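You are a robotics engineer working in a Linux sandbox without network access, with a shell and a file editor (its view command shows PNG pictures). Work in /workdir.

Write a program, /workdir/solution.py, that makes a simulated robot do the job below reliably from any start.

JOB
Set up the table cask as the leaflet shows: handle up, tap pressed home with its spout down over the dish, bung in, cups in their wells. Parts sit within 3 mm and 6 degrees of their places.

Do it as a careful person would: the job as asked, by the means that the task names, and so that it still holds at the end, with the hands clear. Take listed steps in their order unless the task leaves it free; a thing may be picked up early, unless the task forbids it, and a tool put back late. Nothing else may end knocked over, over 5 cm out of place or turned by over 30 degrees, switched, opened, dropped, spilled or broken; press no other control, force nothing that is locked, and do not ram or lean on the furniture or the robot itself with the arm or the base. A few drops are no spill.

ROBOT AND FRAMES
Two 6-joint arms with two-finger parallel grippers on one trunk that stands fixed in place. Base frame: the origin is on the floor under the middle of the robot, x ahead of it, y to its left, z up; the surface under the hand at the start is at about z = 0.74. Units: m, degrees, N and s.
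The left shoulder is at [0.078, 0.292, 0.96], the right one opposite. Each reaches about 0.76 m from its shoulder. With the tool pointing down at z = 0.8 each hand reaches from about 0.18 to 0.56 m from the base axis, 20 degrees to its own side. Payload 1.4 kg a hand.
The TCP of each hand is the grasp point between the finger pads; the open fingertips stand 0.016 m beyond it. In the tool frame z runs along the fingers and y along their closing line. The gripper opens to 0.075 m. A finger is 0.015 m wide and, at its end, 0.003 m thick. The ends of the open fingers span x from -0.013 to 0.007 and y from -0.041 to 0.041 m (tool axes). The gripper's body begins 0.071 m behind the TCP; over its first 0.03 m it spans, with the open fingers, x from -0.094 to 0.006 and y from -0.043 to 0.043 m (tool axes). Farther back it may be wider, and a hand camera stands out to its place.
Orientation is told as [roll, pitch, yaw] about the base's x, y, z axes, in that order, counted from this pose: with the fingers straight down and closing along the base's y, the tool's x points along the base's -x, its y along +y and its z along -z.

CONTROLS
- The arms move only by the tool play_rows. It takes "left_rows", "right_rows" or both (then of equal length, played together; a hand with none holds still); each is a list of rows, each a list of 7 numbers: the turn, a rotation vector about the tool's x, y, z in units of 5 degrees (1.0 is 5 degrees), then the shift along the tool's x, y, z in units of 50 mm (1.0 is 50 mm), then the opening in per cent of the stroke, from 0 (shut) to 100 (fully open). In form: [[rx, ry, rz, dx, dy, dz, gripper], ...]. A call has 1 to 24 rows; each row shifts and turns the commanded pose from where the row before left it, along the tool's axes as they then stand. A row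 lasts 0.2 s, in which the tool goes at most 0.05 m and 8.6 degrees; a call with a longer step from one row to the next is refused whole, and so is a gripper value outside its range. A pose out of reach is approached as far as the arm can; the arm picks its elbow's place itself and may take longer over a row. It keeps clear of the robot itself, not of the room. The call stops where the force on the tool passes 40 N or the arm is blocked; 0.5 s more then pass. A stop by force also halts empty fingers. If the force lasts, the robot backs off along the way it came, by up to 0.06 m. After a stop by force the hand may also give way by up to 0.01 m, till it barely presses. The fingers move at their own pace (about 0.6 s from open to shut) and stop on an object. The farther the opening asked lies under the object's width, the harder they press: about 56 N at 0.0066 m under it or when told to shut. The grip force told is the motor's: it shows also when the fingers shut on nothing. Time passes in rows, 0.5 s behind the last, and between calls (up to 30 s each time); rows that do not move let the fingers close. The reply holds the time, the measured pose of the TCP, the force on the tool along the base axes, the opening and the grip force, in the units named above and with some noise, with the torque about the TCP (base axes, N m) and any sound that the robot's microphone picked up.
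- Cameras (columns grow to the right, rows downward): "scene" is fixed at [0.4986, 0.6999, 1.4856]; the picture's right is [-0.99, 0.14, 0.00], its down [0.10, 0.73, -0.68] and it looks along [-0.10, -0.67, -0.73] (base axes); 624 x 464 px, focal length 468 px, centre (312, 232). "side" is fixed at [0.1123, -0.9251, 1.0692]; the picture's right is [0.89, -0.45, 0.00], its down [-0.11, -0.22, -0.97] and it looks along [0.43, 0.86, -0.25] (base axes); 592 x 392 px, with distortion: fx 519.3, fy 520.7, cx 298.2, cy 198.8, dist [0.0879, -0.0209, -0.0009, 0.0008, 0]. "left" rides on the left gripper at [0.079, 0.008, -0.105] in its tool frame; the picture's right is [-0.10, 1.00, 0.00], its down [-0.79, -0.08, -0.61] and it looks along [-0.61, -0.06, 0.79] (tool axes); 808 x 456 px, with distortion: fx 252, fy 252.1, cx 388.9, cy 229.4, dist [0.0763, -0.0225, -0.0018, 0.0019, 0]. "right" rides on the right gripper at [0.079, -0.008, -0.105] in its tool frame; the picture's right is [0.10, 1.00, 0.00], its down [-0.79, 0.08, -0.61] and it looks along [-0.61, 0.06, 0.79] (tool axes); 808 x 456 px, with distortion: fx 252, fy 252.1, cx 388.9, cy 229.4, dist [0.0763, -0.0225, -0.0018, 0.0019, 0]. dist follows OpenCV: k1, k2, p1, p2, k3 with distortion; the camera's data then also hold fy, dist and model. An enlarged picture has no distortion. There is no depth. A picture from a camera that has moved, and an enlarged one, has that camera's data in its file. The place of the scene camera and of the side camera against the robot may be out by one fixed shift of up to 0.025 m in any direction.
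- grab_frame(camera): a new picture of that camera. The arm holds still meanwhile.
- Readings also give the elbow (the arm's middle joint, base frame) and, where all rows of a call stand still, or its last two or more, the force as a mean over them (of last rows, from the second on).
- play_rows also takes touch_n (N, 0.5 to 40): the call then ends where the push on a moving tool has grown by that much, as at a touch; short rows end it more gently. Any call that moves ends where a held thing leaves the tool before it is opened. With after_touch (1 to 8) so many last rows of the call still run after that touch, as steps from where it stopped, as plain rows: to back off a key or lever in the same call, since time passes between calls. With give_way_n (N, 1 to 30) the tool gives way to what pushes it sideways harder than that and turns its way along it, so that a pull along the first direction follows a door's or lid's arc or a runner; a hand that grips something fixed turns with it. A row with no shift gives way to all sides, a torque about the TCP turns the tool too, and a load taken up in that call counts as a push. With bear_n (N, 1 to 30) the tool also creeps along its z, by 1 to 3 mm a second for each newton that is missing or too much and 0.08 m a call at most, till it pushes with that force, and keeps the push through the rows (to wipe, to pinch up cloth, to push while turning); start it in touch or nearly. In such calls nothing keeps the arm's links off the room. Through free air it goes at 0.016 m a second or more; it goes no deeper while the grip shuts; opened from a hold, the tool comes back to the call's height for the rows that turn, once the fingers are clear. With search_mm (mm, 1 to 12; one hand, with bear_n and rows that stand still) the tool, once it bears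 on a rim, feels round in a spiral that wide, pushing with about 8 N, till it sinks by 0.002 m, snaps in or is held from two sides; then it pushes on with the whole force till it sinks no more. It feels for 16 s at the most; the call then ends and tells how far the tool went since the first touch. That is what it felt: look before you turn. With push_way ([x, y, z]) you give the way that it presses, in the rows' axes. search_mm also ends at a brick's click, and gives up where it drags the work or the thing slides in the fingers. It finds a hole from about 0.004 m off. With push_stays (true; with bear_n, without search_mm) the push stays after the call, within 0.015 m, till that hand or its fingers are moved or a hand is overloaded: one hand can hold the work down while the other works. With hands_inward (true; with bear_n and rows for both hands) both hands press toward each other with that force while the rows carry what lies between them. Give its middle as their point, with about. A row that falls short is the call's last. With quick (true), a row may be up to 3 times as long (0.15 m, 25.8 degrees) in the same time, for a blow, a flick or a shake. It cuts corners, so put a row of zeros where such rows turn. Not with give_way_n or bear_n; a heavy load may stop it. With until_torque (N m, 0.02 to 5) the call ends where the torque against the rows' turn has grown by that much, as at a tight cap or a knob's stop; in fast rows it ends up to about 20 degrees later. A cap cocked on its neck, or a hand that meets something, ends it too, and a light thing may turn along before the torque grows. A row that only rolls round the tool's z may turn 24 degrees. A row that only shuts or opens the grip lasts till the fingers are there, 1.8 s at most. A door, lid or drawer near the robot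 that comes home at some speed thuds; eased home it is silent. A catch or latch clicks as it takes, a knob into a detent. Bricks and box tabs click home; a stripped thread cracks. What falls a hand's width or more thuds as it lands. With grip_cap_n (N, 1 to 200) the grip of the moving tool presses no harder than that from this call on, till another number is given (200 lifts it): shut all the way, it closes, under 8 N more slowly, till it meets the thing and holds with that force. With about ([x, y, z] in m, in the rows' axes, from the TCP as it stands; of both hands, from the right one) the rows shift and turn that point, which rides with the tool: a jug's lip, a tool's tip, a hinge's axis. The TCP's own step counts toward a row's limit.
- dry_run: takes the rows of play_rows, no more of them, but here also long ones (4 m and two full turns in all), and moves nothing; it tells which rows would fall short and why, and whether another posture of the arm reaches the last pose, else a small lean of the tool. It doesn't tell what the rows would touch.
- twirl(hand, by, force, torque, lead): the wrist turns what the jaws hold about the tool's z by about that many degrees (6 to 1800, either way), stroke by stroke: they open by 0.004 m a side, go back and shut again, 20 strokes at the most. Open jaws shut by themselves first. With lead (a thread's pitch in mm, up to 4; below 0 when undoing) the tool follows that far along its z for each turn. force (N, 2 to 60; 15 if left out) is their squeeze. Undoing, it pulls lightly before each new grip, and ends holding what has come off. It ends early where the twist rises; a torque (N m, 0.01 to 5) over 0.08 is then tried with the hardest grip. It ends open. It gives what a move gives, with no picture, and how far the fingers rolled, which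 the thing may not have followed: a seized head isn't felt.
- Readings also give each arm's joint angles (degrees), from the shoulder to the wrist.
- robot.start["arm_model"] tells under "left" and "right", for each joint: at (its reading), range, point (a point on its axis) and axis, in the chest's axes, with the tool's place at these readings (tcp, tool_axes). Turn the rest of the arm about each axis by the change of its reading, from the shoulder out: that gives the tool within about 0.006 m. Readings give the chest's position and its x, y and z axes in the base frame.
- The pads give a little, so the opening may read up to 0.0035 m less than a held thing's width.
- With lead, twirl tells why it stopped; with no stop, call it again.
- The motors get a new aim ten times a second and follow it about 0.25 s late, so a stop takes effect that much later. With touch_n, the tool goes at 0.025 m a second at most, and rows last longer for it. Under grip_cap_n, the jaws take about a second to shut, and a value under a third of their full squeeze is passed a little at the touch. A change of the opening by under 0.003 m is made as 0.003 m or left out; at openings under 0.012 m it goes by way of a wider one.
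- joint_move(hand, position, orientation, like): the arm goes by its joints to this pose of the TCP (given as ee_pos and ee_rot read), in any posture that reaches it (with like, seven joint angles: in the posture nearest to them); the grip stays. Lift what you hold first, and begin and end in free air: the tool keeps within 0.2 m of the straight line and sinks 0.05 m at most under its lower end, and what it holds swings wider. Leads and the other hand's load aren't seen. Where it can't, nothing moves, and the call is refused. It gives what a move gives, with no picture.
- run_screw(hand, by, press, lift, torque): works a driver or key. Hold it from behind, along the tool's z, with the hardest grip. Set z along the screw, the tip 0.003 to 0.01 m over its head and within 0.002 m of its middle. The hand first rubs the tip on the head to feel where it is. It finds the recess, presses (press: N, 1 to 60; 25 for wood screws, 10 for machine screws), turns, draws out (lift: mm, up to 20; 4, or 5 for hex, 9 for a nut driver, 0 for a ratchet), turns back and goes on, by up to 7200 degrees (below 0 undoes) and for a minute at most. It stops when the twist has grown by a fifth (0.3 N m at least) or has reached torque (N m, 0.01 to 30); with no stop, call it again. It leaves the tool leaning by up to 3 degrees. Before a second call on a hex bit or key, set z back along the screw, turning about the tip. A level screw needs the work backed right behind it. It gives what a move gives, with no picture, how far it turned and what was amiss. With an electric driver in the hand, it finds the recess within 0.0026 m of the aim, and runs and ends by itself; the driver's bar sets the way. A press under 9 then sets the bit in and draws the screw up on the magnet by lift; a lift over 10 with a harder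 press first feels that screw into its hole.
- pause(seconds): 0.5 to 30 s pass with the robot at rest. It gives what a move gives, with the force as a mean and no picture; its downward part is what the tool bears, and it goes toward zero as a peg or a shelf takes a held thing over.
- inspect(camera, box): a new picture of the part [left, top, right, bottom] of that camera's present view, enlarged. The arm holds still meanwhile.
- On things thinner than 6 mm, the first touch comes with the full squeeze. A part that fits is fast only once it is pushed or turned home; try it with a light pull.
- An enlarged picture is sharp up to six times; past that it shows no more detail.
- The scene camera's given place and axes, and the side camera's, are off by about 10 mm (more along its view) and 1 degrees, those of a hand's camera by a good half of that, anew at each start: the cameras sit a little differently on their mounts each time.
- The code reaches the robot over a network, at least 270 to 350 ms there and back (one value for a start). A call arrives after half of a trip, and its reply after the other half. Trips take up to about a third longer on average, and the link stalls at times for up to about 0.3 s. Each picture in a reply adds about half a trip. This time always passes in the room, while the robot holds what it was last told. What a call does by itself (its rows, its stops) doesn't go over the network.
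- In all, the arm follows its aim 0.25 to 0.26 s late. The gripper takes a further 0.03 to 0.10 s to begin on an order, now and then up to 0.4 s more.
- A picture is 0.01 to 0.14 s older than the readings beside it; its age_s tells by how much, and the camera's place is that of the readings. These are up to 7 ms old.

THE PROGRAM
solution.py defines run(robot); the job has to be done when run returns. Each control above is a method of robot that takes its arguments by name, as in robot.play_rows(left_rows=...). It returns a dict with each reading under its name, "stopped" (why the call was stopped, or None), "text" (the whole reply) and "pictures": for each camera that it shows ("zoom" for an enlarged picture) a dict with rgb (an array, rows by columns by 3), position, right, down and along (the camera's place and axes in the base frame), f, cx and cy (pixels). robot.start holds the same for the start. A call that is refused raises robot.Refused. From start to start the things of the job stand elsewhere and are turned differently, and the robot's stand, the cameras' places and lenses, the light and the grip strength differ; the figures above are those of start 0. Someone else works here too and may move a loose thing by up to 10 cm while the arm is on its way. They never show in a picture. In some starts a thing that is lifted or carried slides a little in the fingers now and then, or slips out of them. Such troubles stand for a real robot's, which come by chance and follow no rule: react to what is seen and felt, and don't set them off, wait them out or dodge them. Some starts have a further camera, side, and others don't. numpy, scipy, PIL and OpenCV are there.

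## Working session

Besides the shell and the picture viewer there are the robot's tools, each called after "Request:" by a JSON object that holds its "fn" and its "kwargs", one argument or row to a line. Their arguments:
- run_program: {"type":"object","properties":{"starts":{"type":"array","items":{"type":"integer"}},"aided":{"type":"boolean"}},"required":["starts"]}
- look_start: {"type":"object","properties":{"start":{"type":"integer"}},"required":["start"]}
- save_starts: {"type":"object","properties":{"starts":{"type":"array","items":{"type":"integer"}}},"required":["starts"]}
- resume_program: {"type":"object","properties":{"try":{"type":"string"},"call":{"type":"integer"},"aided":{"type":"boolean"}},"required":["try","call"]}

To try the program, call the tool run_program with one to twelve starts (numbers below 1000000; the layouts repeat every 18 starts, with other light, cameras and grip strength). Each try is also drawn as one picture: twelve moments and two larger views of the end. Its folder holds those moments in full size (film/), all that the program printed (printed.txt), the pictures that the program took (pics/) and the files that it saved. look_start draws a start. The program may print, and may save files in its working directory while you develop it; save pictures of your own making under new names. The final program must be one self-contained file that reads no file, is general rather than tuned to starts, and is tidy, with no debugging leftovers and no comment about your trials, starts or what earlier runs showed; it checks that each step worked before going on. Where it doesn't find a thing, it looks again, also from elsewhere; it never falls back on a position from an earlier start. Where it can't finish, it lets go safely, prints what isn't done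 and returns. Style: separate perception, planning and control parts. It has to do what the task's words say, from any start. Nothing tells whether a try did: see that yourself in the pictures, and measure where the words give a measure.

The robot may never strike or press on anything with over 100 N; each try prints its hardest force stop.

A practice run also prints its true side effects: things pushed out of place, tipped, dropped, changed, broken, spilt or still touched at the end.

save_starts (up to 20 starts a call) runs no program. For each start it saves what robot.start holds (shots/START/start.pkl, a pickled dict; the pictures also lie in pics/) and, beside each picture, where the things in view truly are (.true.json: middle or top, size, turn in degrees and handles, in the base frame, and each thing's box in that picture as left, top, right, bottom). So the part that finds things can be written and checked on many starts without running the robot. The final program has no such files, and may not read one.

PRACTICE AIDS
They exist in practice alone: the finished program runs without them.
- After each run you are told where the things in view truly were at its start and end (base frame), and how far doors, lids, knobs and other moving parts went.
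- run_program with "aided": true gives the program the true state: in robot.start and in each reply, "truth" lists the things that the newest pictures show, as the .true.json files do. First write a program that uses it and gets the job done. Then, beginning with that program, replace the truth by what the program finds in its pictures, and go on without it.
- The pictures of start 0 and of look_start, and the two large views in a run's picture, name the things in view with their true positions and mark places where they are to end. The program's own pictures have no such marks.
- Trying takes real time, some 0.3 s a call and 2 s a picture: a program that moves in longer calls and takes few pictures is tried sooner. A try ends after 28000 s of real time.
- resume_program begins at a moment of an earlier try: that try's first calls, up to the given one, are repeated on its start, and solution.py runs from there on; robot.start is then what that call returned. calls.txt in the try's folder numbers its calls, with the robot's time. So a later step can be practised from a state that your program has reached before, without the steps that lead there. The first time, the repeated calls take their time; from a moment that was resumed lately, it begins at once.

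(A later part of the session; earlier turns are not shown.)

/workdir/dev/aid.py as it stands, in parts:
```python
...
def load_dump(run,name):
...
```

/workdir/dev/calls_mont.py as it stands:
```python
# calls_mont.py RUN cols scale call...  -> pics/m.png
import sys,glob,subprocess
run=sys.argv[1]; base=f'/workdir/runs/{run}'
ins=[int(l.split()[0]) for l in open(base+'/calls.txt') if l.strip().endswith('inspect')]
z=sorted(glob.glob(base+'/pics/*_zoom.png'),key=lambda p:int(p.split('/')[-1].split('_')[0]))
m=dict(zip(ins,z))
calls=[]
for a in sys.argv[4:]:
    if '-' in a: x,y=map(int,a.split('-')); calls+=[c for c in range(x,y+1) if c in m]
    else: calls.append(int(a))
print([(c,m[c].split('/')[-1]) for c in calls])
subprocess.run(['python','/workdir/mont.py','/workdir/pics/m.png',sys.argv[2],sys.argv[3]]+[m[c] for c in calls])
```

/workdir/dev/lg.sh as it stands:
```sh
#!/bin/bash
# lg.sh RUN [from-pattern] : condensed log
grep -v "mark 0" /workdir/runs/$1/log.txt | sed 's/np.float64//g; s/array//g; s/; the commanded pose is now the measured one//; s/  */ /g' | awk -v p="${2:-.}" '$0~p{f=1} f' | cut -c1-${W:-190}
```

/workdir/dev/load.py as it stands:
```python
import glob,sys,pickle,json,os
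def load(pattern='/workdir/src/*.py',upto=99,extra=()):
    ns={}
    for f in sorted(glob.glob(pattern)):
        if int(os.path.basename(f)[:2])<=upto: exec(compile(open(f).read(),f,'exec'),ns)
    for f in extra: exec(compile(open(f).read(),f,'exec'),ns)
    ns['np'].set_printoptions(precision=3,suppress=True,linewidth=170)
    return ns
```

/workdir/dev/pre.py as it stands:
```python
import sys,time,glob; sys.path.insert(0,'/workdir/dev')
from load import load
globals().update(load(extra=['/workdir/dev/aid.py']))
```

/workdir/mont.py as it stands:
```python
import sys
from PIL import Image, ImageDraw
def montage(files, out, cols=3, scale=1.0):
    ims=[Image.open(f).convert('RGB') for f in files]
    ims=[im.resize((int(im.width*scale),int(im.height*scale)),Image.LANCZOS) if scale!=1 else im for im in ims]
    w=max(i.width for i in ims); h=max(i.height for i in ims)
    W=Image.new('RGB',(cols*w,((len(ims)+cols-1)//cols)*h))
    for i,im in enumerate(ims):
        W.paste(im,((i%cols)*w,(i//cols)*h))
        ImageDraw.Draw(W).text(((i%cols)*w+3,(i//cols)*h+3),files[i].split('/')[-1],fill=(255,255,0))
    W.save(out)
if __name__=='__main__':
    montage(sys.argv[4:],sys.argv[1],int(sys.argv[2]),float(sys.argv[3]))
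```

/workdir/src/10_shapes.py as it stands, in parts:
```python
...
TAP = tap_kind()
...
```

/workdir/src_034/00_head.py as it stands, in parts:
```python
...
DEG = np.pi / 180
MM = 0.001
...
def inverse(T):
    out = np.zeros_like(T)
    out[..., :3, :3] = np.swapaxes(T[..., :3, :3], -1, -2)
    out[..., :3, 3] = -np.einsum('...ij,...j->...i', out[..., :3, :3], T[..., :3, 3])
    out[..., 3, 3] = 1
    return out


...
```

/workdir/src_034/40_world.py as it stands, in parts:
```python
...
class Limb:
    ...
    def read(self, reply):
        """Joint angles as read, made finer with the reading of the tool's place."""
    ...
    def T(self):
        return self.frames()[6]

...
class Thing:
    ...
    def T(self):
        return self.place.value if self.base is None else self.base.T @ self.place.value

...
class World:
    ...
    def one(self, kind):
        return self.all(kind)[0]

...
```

View /workdir/pics/m.png

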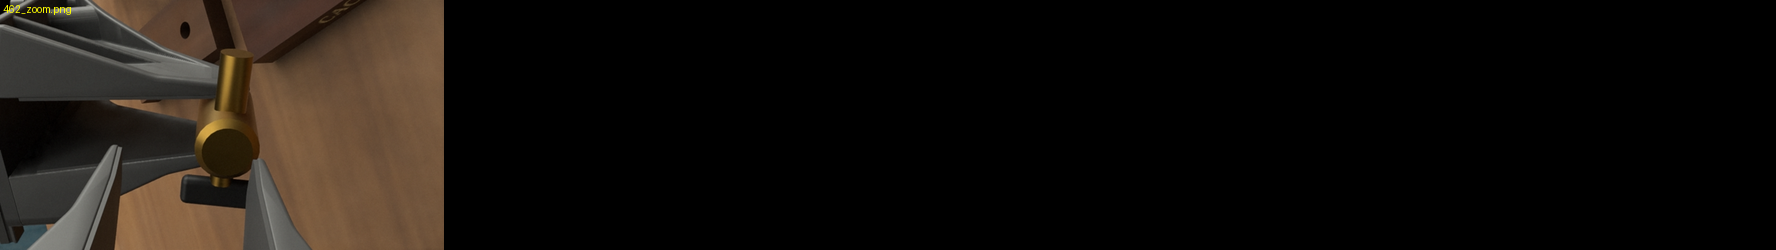

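```bash
cd /workdir; sed -n 405,421p runs/035_start73/calls.txt | cut -c1-220; ls runs/035_start73 | head -30 | tr '\n' ' '; cat > /tmp/t7.py <<'E'
exec(open('/workdir/dev/pre.py').read())
for run,dump in (('035_start73','w0419t'),('035_start76','w0349t')):
    w,d=load_dump(run,dump); tap=w.one(TAP)
    for l,a in zip(w.limbs,d['arms']): print(l.name,'q',(l.q/DEG).round(1),'aim-read',((l.aim-l.reading)/DEG).round(1),'droop',(a[0]/DEG).round(1),'z',l.T[:3,2].round(2),l.T[:3,3], 'tap in tool',((inverse(l.T)@tap.T)[:3,3]/MM).round(1))
E
OMP_NUM_THREADS=1 python /tmp/t7.py
```

```text
405 959.4 s play_rows
406 964.3 s play_rows
407 969.1 s play_rows
408 972.6 s play_rows
409 973.0 s inspect
410 973.6 s inspect
411 974.1 s inspect
412 977.5 s play_rows
413 977.9 s inspect
414 980.8 s play_rows
415 986.0 s play_rows
416 991.3 s play_rows
417 996.6 s play_rows
418 998.3 s play_rows
419 999.7 s pause
420 1001.0 s play_rows
421 1002.7 s play_rows
calls.txt film film.png log.txt pics printed.txt solution.py v0046s_scene.jpg v0047s_side.jpg v0048s_left.jpg v0049s_right.jpg v0303_left.jpg v0303_side.jpg w0049s.pkl w0104.pkl w0145.pkl w0162t.pkl w0209.pkl w0285.pkl w0320.pkl w0381.pkl w0419t.pkl w0425.pkl w0480p.pkl w0550.pkl w0603.pkl w0649.pkl w0684.pkl w0726.pkl w0757.pkl left q [-22.   18.1 108.6  51.5  43.  -77.3] aim-read [-0.6 -0.9 -0.4  0.4  1.8 -0.5] droop [ 0.   0.1  0.   0.1  0.  -0.1] z [-0.22 -0.64 -0.74] [0.316 0.039 0.95 ] tap in tool [-11.6  -0.1   7.7]
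right q [ 69.4  -1.2 134.6  -2.4  24.3 -80.8] aim-read [-0.1  0.3 -0.1 -0.5  0.4 -0.4] droop [ 0.2 -0.3  0.2  0.8 -0.3  0.5] z [ 0.64  0.5  -0.59] [0.302 0.022 0.959] tap in tool [-4.   1.7 34.5]
left q [-28.6  15.1  96.4  63.   42.  -81.2] aim-read [-0.4 -1.3  0.5 -0.1  1.8 -0.3] droop [ 0.1  0.1  0.1  0.5 -0.1  0.1] z [-0.24 -0.62 -0.74] [0.321 0.011 1.014] tap in tool [-9.1 -0.1 11.8]
right q [ 67.4   1.3 113.2  31.1  35.4 -73.8] aim-read [-0.   0.  -0.5  1.  -0.4  0.3] droop [ 0.2 -0.2  0.3 -0.   0.5 -0.3] z [ 0.72  0.2  -0.66] [ 0.308 -0.008  1.025] tap in tool [-13.9   1.2  30.8]
```

```bash
cd /workdir; grep -n "settle(" src/*.py dev/dbg.py; W=190 bash dev/lg.sh 035_start74 "survey" | head -24; python dev/calls_mont.py 035_start74 6 0.45 70-100 2>&1 | tail -1
```

```text
src/70_arm.py:238:    def settle(self, tool, tolerance):
src/74_hands.py:82:        arm.settle(tool(0), 2 * MM)
 59 79 survey missing [] off: cask plinth 10 cask saddle 10 cask saddle 12 table cask 9 wooden bung 10 drip dish 11 tasting cup 8 tasting cup 10 tasting cup 9 tasting cup 9 brass tap 10 tap 
 63 79 TOW saddle rack [ 1.1 35.7 0.7 -0. 0. 23.2] left 0.018000000000000002
 73 144 TRUTH cask saddle [0.672 0.216 0.789] off [ -3. -12. -3.]
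 82 170 TRUTH cask saddle [0.6 0.213 0.793] off [ -8. -12. 4.]
 82 170 TRUTH saddle rack [0.64 0.218 0.748] off [ 3. -12. -0.]
 84 170 track saddle rack main 0.97 ['scene', 'side', 'left'] [-1.8 -3.5 1.4 -1. 0.2 -1.6]
 88 181 TRUTH cask saddle [0.661 0.223 0.789] off [ 17. -19. -0.]
 88 181 TRUTH saddle rack [0.632 0.218 0.748] off [ 16. -12. -0.]
 90 181 track saddle rack main 0.86 ['scene', 'side', 'left'] [-10.4 -15.1 1.6 -0.9 0.4 -9.3]
 93 189 TRUTH cask saddle [0.547 0.199 0.791] off [-25. -19. 2.]
 93 189 TRUTH cask saddle [0.661 0.223 0.789] off [ 33. -18. -0.]
 93 189 TRUTH saddle rack [0.632 0.218 0.748] off [ 32. -11. -0.]
 95 189 track saddle rack main 0.85 ['scene', 'side', 'left'] [-16. -30.3 1.2 -0.9 0.6 -8.9]
 98 196 TRUTH cask saddle [0.521 0.183 0.76 ] off [-83. -37. -30.]
 98 196 TRUTH cask saddle [0.661 0.223 0.789] off [ -2. -10. -2.]
 98 196 TRUTH wooden bung [0.514 0.144 0.751] off [-17. -63. -3.]
 98 196 TRUTH saddle rack [0.632 0.218 0.748] off [-2. -8. -2.]
 100 196 towed saddle rack [ 1.1 35.7 23.2] got [-1.1 13.7 14.5]
 100 196 FILL saddle [0.555 0.005 0.765]
 100 196 plan ('left', '', (7.4), 12, ([31., 0., 41.]), ([-0.8, 0. , -0.6])) 2s
 106 220 track saddle main 0 ['scene', 'side', 'left'] [0. 0. 0. 0. 0. 0.]
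 109 220 track saddle main 0 ['scene', 'side', 'left'] [0. 0. 0. 0. 0. 0.]
 109 220 missed? soft None want 12.0 opening 29.8 [-37.5 0.5 -35.4 -0.6 0.9 -0.4]
 109 220 TROUBLE the saddle is not where it was @ ['pick', 'grasp', 'see']
[(70, '086_zoom.png'), (71, '087_zoom.png'), (73, '089_zoom.png'), (82, '101_zoom.png'), (83, '102_zoom.png'), (84, '103_zoom.png'), (88, '108_zoom.png'), (89, '109_zoom.png'), (90, '110_zoom.png'), (93, '114_zoom.png'), (94, '115_zoom.png'), (95, '116_zoom.png'), (98, '119_zoom.png'), (99, '120_zoom.png'), (100, '121_zoom.png')]
```

View /workdir/pics/m.png

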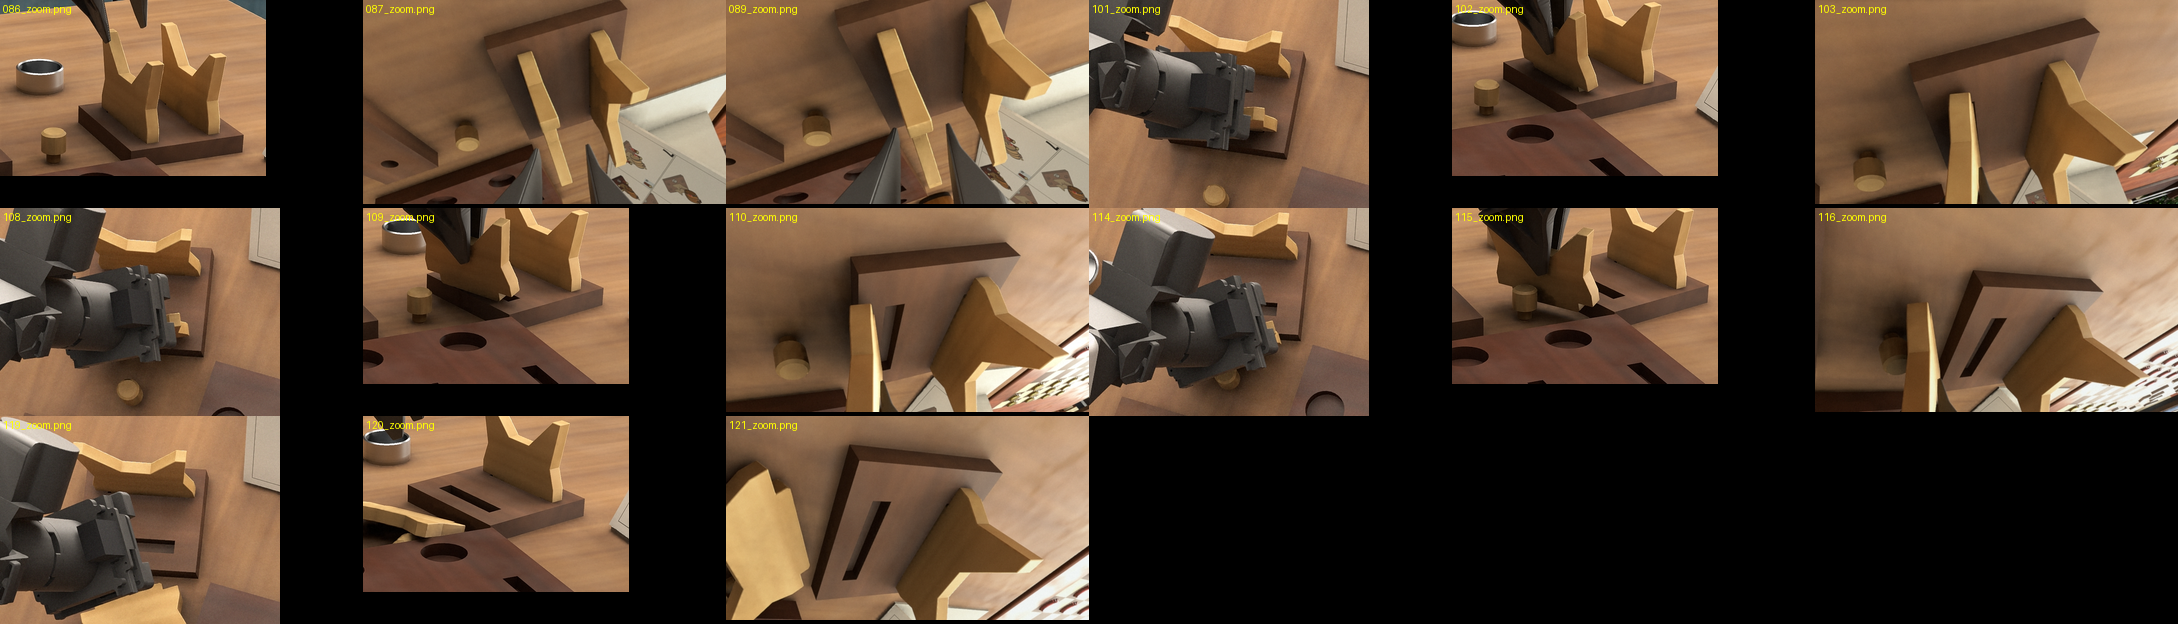

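```bash
cd /workdir; wc src/*; ls dev
```

```text
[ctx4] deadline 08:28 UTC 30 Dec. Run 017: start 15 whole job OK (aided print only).
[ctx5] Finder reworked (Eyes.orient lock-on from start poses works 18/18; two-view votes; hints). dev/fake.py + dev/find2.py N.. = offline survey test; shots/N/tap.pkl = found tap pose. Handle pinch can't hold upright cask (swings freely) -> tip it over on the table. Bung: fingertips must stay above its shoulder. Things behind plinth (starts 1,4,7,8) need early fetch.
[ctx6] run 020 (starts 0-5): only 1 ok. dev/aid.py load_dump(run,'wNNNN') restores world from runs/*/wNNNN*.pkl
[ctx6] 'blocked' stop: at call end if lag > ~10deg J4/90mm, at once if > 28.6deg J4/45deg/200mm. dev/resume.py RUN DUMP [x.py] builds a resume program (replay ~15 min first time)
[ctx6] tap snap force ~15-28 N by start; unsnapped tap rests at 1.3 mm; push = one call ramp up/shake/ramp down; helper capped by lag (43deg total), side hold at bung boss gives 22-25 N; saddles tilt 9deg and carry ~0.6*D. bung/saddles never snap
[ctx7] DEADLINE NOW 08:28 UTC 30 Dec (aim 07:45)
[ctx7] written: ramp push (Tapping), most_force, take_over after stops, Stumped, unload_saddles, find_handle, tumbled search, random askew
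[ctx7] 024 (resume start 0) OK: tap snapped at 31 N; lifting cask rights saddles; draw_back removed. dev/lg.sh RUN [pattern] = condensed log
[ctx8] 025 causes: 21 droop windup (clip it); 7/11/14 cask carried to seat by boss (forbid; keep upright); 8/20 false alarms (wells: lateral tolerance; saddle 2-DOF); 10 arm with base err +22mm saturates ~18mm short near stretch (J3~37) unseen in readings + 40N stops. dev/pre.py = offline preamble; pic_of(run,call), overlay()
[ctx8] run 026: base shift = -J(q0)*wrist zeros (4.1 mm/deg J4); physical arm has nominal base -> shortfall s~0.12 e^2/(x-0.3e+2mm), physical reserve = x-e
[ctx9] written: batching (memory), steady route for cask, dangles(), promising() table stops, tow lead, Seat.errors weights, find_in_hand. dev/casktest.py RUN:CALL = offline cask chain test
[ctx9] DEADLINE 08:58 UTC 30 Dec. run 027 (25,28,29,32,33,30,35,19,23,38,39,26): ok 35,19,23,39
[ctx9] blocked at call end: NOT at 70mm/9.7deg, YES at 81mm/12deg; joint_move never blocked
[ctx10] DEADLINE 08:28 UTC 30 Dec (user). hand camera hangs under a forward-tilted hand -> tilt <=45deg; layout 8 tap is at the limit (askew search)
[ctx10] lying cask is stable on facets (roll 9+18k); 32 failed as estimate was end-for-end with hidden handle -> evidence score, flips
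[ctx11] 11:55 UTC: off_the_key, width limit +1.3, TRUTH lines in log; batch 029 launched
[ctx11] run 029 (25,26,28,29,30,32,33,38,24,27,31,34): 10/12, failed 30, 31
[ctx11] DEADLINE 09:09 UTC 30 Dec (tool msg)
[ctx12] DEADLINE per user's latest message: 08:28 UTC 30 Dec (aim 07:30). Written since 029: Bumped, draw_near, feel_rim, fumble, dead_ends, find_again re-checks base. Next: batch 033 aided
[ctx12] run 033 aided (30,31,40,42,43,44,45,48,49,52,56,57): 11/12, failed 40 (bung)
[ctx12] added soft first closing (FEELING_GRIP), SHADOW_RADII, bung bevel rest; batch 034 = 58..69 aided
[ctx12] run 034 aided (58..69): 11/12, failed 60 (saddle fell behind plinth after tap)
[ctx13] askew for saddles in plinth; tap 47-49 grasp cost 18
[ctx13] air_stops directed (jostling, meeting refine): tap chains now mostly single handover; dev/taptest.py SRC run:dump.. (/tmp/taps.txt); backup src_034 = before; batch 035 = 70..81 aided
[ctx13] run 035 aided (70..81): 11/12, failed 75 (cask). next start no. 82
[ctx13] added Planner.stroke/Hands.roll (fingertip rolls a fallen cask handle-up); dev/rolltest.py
   124    481   3758 src/00_head.py
   147    845   6861 src/05_mesh.py
   143   1011   6731 src/10_shapes.py
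   122    906   5849 src/20_robot.py
   260   1517  12411 src/30_edges.py
   414   2170  18389 src/40_world.py
   177   1053   9347 src/45_eyes.py
   278   1680  14951 src/50_finder.py
   172    951   7939 src/60_space.py
   250   1906  13031 src/62_grasps.py
    70    409   2976 src/63_seats.py
   347   2229  19116 src/64_plan.py
    92    568   4696 src/66_tow.py
   306   1697  14143 src/70_arm.py
   336   1423  14006 src/74_hands.py
   281   1148  12144 src/80_job.py
  3519  19994 166348 total
aid.py
bundle.py
calib.py
calls_mont.py
camview.py
casktest.py
dbg.py
e1.py
e2.py
e3.py
e4.py
e5.py
e6.py
ed.py
fake.py
falltest.py
find1.py
find2.py
fingerfit.py
hold1.py
jfit.py
kin0.py
kinfit0.py
kinfit1.py
lag1.py
lag2.py
lag3.py
leaf.py
leaf2.py
lg.sh
load.py
lock1.py
par.json
plantest.py
pre.py
reach1.py
reach2.py
resume.py
rolltest.py
roomfit.py
shapes_p.py
t1.py
take1.py
tap8.py
tap8b.py
taptest.py
tow2.py
tr.sh
tumble1.py
x0.py
x1.py
x2.py
x3.py
x4.py
x_block.py
x_self.py
x_stretch.py
x_two.py
```

```bash
cd /workdir; cat src/70_arm*
```

```text
# ======================================================================================
# Control: moving a soft arm along true joint angles
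# ======================================================================================

DROOP = np.array([0, 0.2, 0.15, 0, 0, 0]) * DEG
FRICTION = np.array([0.35, 0.5, 0.7, 0.8, 0.55, 0.55]) * DEG
FRICTION_PER_LOAD = np.array([0, 0.08, 0, 0, 0, 0]) * DEG
ROCKING = np.array([0.95, 2.4, -1.9, 1.7, 1.3, 1.2]) * DEG
SHAKING = 0.6 * ROCKING * (-1) ** (np.add.outer(np.arange(20), [3, 0, 0, 0, 3, 3]) // 2)
SCATTER = np.array([0.1, 0.17, 0.2, 0.13, 0.06, 0.08]) * DEG
EXTRA_DELAY = np.array([0, 0, 0, 0.1, 0.1, 0.1])
ROW_TIME = 0.2
FAST, BRISK, SLOW, GENTLE = 0.16, 0.08, 0.04, 0.03
EVERY_JOINT = np.ones(6, bool)
NO_FORCE = np.zeros(3)


class Trouble(Exception):
    """Something did not go as planned; the step can be tried again."""


class Bumped(Trouble):
    """The arm has met something."""


class Blocked(Bumped):
    """The arm was stopped for lagging far behind its aim."""


class Stumped(Trouble):
    """There is no plan, and little hope that another try finds one."""


class Strayed(Trouble):
    def __init__(self, thing):
        super().__init__(f'the {thing.kind.name} is not where it was')
        self.thing = thing


class Arm:
    """Commands for one arm.

    droop is how far its joints would hang off their aims without friction. exit is the way back to
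    free air while the hand is at work among things. gripped is the opening at which the jaws
    took hold. snapped tells that a part was heard to go home.
    """

    def __init__(self, robot, world, limb):
        self.robot, self.world, self.limb = robot, world, limb
        self.droop = DROOP
        self.friction = FRICTION.copy()
        self.grip = 100.0
        self.gripped = 0.0
        self.exit = None
        self.snapped = False

    def note(self, reply):
        for limb in self.world.limbs:
            limb.note(reply)
        self.snapped |= 'snap' in reply['text']

    def told_tool(self, aims):
        return self.limb.root @ link_frames(aims)[..., 6, :, :]

    def take_over(self):
        """Gives the arm its present place as an absolute aim, from which the rows then count."""
        limb = self.limb
        aim = np.clip(self.aims(limb.q), JOINT_LOW - 2 * DEG, JOINT_HIGH + 2 * DEG)
        tool = self.told_tool(aim)
        angles = Rotation.from_matrix(tool[:3, :3] * [-1, 1, -1]).as_euler('xyz', degrees=True)
        with contextlib.suppress(self.robot.Refused):
            reply = self.robot.joint_move(hand=limb.name, position=tool[:3, 3].tolist(),
                                          orientation=angles.tolist(), like=limb.as_told(aim))
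            limb.aim = limb.read(reply) if reply['stopped'] else aim
            self.note(reply)

    def rows(self, aims):
        """The rows that lead from the present aim through these."""
        tools = self.told_tool(np.r_[[self.limb.aim], aims])
        moves = pose_twist(inverse(tools[:-1]) @ tools[1:])
        return np.c_[moves[:, 3:] / (5 * DEG), moves[:, :3] / (50 * MM), np.full(len(moves), self.grip)]

    def play(self, aims, partner=None, partner_aims=None, **options):
        """Leads the motors through these aims, a row each. Raises Trouble if the arm is stopped.

        The other arm, if given as partner, goes through aims of its own in the same rows.
        """
        arms = [self, partner] if partner else [self]
        paths = np.clip([aims, partner_aims] if partner else [aims], JOINT_LOW - 2 * DEG, JOINT_HIGH + 2 * DEG)
        steps = [np.array([arm.limb.aim for arm in arms])]
        for step in np.swapaxes(paths, 0, 1):
            for count in itertools.count(2):
                parts = np.linspace(steps[-1], step, count)
                moves = pose_twist(inverse(self.told_tool(parts[:-1])) @ self.told_tool(parts[1:]))
                if norm(moves[..., :3]).max() < 48 * MM and norm(moves[..., 3:]).max() < 8.3 * DEG:
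                    break
            steps += list(parts[1:])
        for first in range(1, len(steps), 24):
            part = dict(zip(arms, np.swapaxes(steps[first:first + 24], 0, 1)))
            rows = {arm.limb.name + '_rows': arm.rows(part[arm]).tolist() for arm in arms}
            reply = self.robot.play_rows(**rows, **options)
            for arm in arms:
                arm.limb.aim = arm.limb.read(reply) if reply['stopped'] else part[arm][-1]
            self.note(reply)
            reason = reply['stopped']
            if reason:
                for arm in arms:
                    arm.take_over()
                raise (Trouble if 'left the tool' in reason else Blocked if 'blocked' in reason else Bumped)(reason)

    def rest(self, seconds=0.6):
        self.note(self.robot.pause(seconds=seconds))

    def jaws(self, opening, force=200):
        self.grip = float(np.clip(100 * opening / STROKE, 0, 100))
        self.play([self.limb.aim] * 3, grip_cap_n=force)

    def holds(self):
        """Whether the jaws still have what they took."""
        return self.limb.opening > max(0.35 * self.gripped, 0.6 * MM)

    def aims(self, q, ways=0, force=NO_FORCE, point=np.zeros(3)):
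        """Aims that bring the joints to the true angles q, each moving the way given by ways.

        With force, the point of the hand (in the tool's frame) also presses with it.
        """
        limb = self.limb
        frames = link_frames(q)

        def torques_of(force, point):
            return joint_torques(frames, frames[..., 6, :3, :3] @ point + frames[..., 6, :3, 3], force)

        weight = own_weight(frames)
        load = sum(torques_of(thing.kind.mass * GRAVITY, apply(inverse(limb.T), thing.middle))
                   for thing in self.world.riders(limb))
        lead = (ways * (self.friction + FRICTION_PER_LOAD * abs(weight + load)) - self.droop
                + (torques_of(force, point) - load) / STIFFNESS)
        return q - limb.error(weight - STIFFNESS * lead) + lead

    def learn_droop(self, change):
        self.droop = DROOP + np.clip(self.droop + change - DROOP, -1.8 * DEG, 1.8 * DEG)

    def bearable(self, aim, q):
        """A call that ends with the arm far behind its aim counts as blocked. Gives an aim near enough to q."""
        reading = q - self.limb.error(self.limb.torques)
        lag = pose_twist(inverse(self.told_tool(reading)) @ self.told_tool(aim))
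        excess = max(norm(lag[:3]) / (40 * MM), norm(lag[3:]) / (5.8 * DEG))
        return reading + (aim - reading) / excess if excess > 1 else aim

    def follow(self, path, speed=FAST):
        """Goes from where the arm is through the true joint angles of path."""
        path = np.r_[[self.limb.q], path]
        lengths = np.maximum(joint_distance(path[1:], path[:-1]),
                             norm(np.diff(path[:, 3:], axis=0)) * 0.27)
        total = np.r_[0, np.cumsum(lengths)]
        if total[-1] < 0.2 * MM:
            return
        count = 1 + int(total[-1] / (speed * ROW_TIME))
        paces = np.r_[0.5, np.ones(count), 0.6, 0.3] if speed > SLOW else np.ones(count)
        marks = np.r_[0, np.cumsum(paces)] / paces.sum() * total[-1]
        q = np.stack([np.interp(marks, total, column) for column in path.T], -1)
        steps = np.diff(q, axis=0)
        ways, way = [], np.zeros(6)
        for step in steps:
            way = np.clip(way + step / (0.12 * DEG), -1, 1)
            ways.append(way)
        ahead = np.r_[steps[1:], np.zeros((1, 6))] * EXTRA_DELAY / ROW_TIME
        aims = self.aims(q[1:], np.array(ways)) + ahead
        for end in [*range(17, len(aims) - 1, 18), len(aims) - 1]:
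            last = aims[end]
            eased = self.bearable(last, q[end + 1])
            self.play([*aims[end - end % 18:end], *[last] * (2 if eased is last else 5), eased])
        if speed == SLOW:
            beyond = np.clip(self.limb.q - q[-1], -0.6 * DEG, 0.6 * DEG) * (abs(q[-1] - q[0]) > 1.2 * DEG)
            self.learn_droop(0.25 * beyond)
            self.friction -= 0.25 * beyond * way

    def go(self, path):
        """Follows a close-set path through free air. If it meets something, it goes back a little."""
        def reached():
            return joint_distance(path, self.limb.q).argmin()

        def there():
            return abs(self.limb.q - path[-1]).max() < 3 * DEG

        try:
            for _ in range(2):
                self.follow(path[min(reached() + 1, len(path) - 1):])
                if not there():
                    self.rest(1.5)
                if there():
                    return
                self.take_over()
            raise Bumped('the arm does not follow')
        except Bumped:
            self.follow(path[reached()::-1][1:9], BRISK)
            raise

    def angles_for(self, tools, point=np.zeros(3)):
        q = self.limb.reach(tools, point)
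        if np.any(self.limb.margin(q) < -1 * DEG):
            raise Trouble('out of reach')
        return q

    def glide(self, tool, speed=SLOW):
        """Goes the straight way to a pose of the tool."""
        start = self.limb.T
        shares = np.linspace(0, 1, 3 + int(norm(tool[:3, 3] - start[:3, 3]) / (10 * MM)))[1:]
        self.follow(self.angles_for(part_way(start, tool, shares)), speed)

    def withdraw(self, distance):
        """Goes back along exit, as far as the arm can."""
        way, self.exit = self.exit, None
        for share in (1, 0.7, 0.4):
            tool = shift(way * distance * share) @ self.limb.T
            if self.limb.margin(self.limb.reach(tool)) > 0:
                return self.glide(tool)

    def relax(self):
        """Stays in place with no push left in the motors."""
        self.play([self.bearable(self.aims(self.limb.q), self.limb.q)] * 2)

    def rock(self, q, joints=EVERY_JOINT):
        """Rocks some joints about q with a dying swing, which friction can't stop far from q."""
        limb = self.limb
        middle = self.aims(np.where(joints, q, limb.q))
        swing = np.repeat(np.r_[np.linspace(1, 0.37, 10) * (-1) ** np.arange(10), 0], 2)
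        self.play(middle + swing[:, None] * ROCKING * joints)
        self.learn_droop(0.5 * np.clip(limb.q - q, -0.6 * DEG, 0.6 * DEG) * joints)

    def levers(self, point):
        """How a point of the hand and the hand's turn change with each joint."""
        frames = self.limb.frames()
        return jacobian(frames, apply(frames[6], point))

    def settle(self, tool, tolerance):
        """Rocks those joints into place that keep the tool from this pose."""
        for _ in range(3):
            q = self.angles_for(tool)
            if norm(tool[:3, 3] - self.limb.T[:3, 3]) > tolerance:
                off = abs(q - self.limb.q) * norm(self.levers(np.zeros(3))[:3].T)
                self.rock(q, off > min(0.4 * tolerance, 0.9 * off.max()))

    def lead_joint(self, point, way):
        """The joint that, turning alone, takes a point of the hand most nearly along way."""
        levers = self.levers(point)[:3].T
        return int(np.argmax(abs(unit(levers) @ way) * (norm(levers) > 0.1) - [0, 0, 0, 0.1, 0.1, 1]))

    def line_up(self, tool, point, way, gap, tolerance, tries=10):
        """Stands gap short of a pose, so that one joint alone can take a point of the hand there.

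        Gives how far the point would miss its place.
        """
        limb = self.limb
        tool = limb.frames(self.angles_for(tool, point))[6]
        lead = self.lead_joint(point, way)
        others = np.arange(6) != lead
        for attempt in range(tries + 1):
            J = self.levers(point)
            drive = J[:, lead] / (J[:3, lead] @ way)
            miss = np.r_[apply(tool, point) - apply(limb.T, point),
                         turn_vector(tool[:3, :3] @ limb.T[:3, :3].T)]
            ahead = miss[:3] @ way
            miss -= drive * ahead
            J = J - np.outer(drive, way @ J[:3])
            placed = 0.6 * gap < ahead < 2 * gap and norm(miss[3:]) < 1.3 * DEG
            if placed and norm(miss[:3]) < tolerance or attempt == tries:
                return norm(miss[:3])
            if not placed or norm(miss[:3]) > 5 * MM:
                q = self.angles_for(tool)
                q[lead] -= gap / (self.levers(point)[:3, lead] @ way)
                self.rock(q, others if 0.6 * gap < ahead < 2 * gap else EVERY_JOINT)
                continue
            options = []
            for count in (1, 2, 3):
                for joints in map(list, itertools.combinations(np.flatnonzero(others), count)):
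                    scale = np.r_[np.ones(3), np.full(3, tolerance / (1.5 * DEG))]
                    A, b = J[:, joints] * scale[:, None], miss * scale
                    step = np.linalg.lstsq(A, b, rcond=None)[0]
                    options.append((np.sum((A @ step - b) ** 2) + np.sum((A * SCATTER[joints]) ** 2), joints, step))
            _, joints, step = min(options, key=lambda option: option[0])
            q = limb.q
            q[joints] += step
            self.rock(q, np.isin(np.arange(6), joints))

    def advance(self, point, way, distance):
        """Takes a point of the hand along way by turning one joint, while friction holds the rest."""
        limb = self.limb
        lead = self.lead_joint(point, way)
        step = np.eye(6)[lead] * distance / (self.levers(point)[:3, lead] @ way)
        shares = np.r_[np.linspace(0, 1, 3 + int(distance / (5 * MM))), 1, 1]
        goal = limb.q + step
        self.play(self.aims(limb.q + shares[:, None] * step, np.sign(step)))
        for _ in range(3):
            if (goal - limb.q)[lead] / step[lead] * distance > 2 * MM:
                self.play([limb.aim + np.sign(step) * 0.3 * DEG] * 2)

    def press(self, tool, point, force):
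        """Goes to a pose while a point of the hand presses with a force; shaking overcomes friction."""
        start, q = self.limb.q, self.angles_for(tool, point)
        shares = np.minimum(np.arange(1, 21) / 10, 1)[:, None]
        aims = self.aims(start + shares * (q - start), 0, shares * force, point)
        with contextlib.suppress(Blocked):
            self.play(np.r_[aims + SHAKING, aims[-1:], [self.aims(q)] * 2])
```

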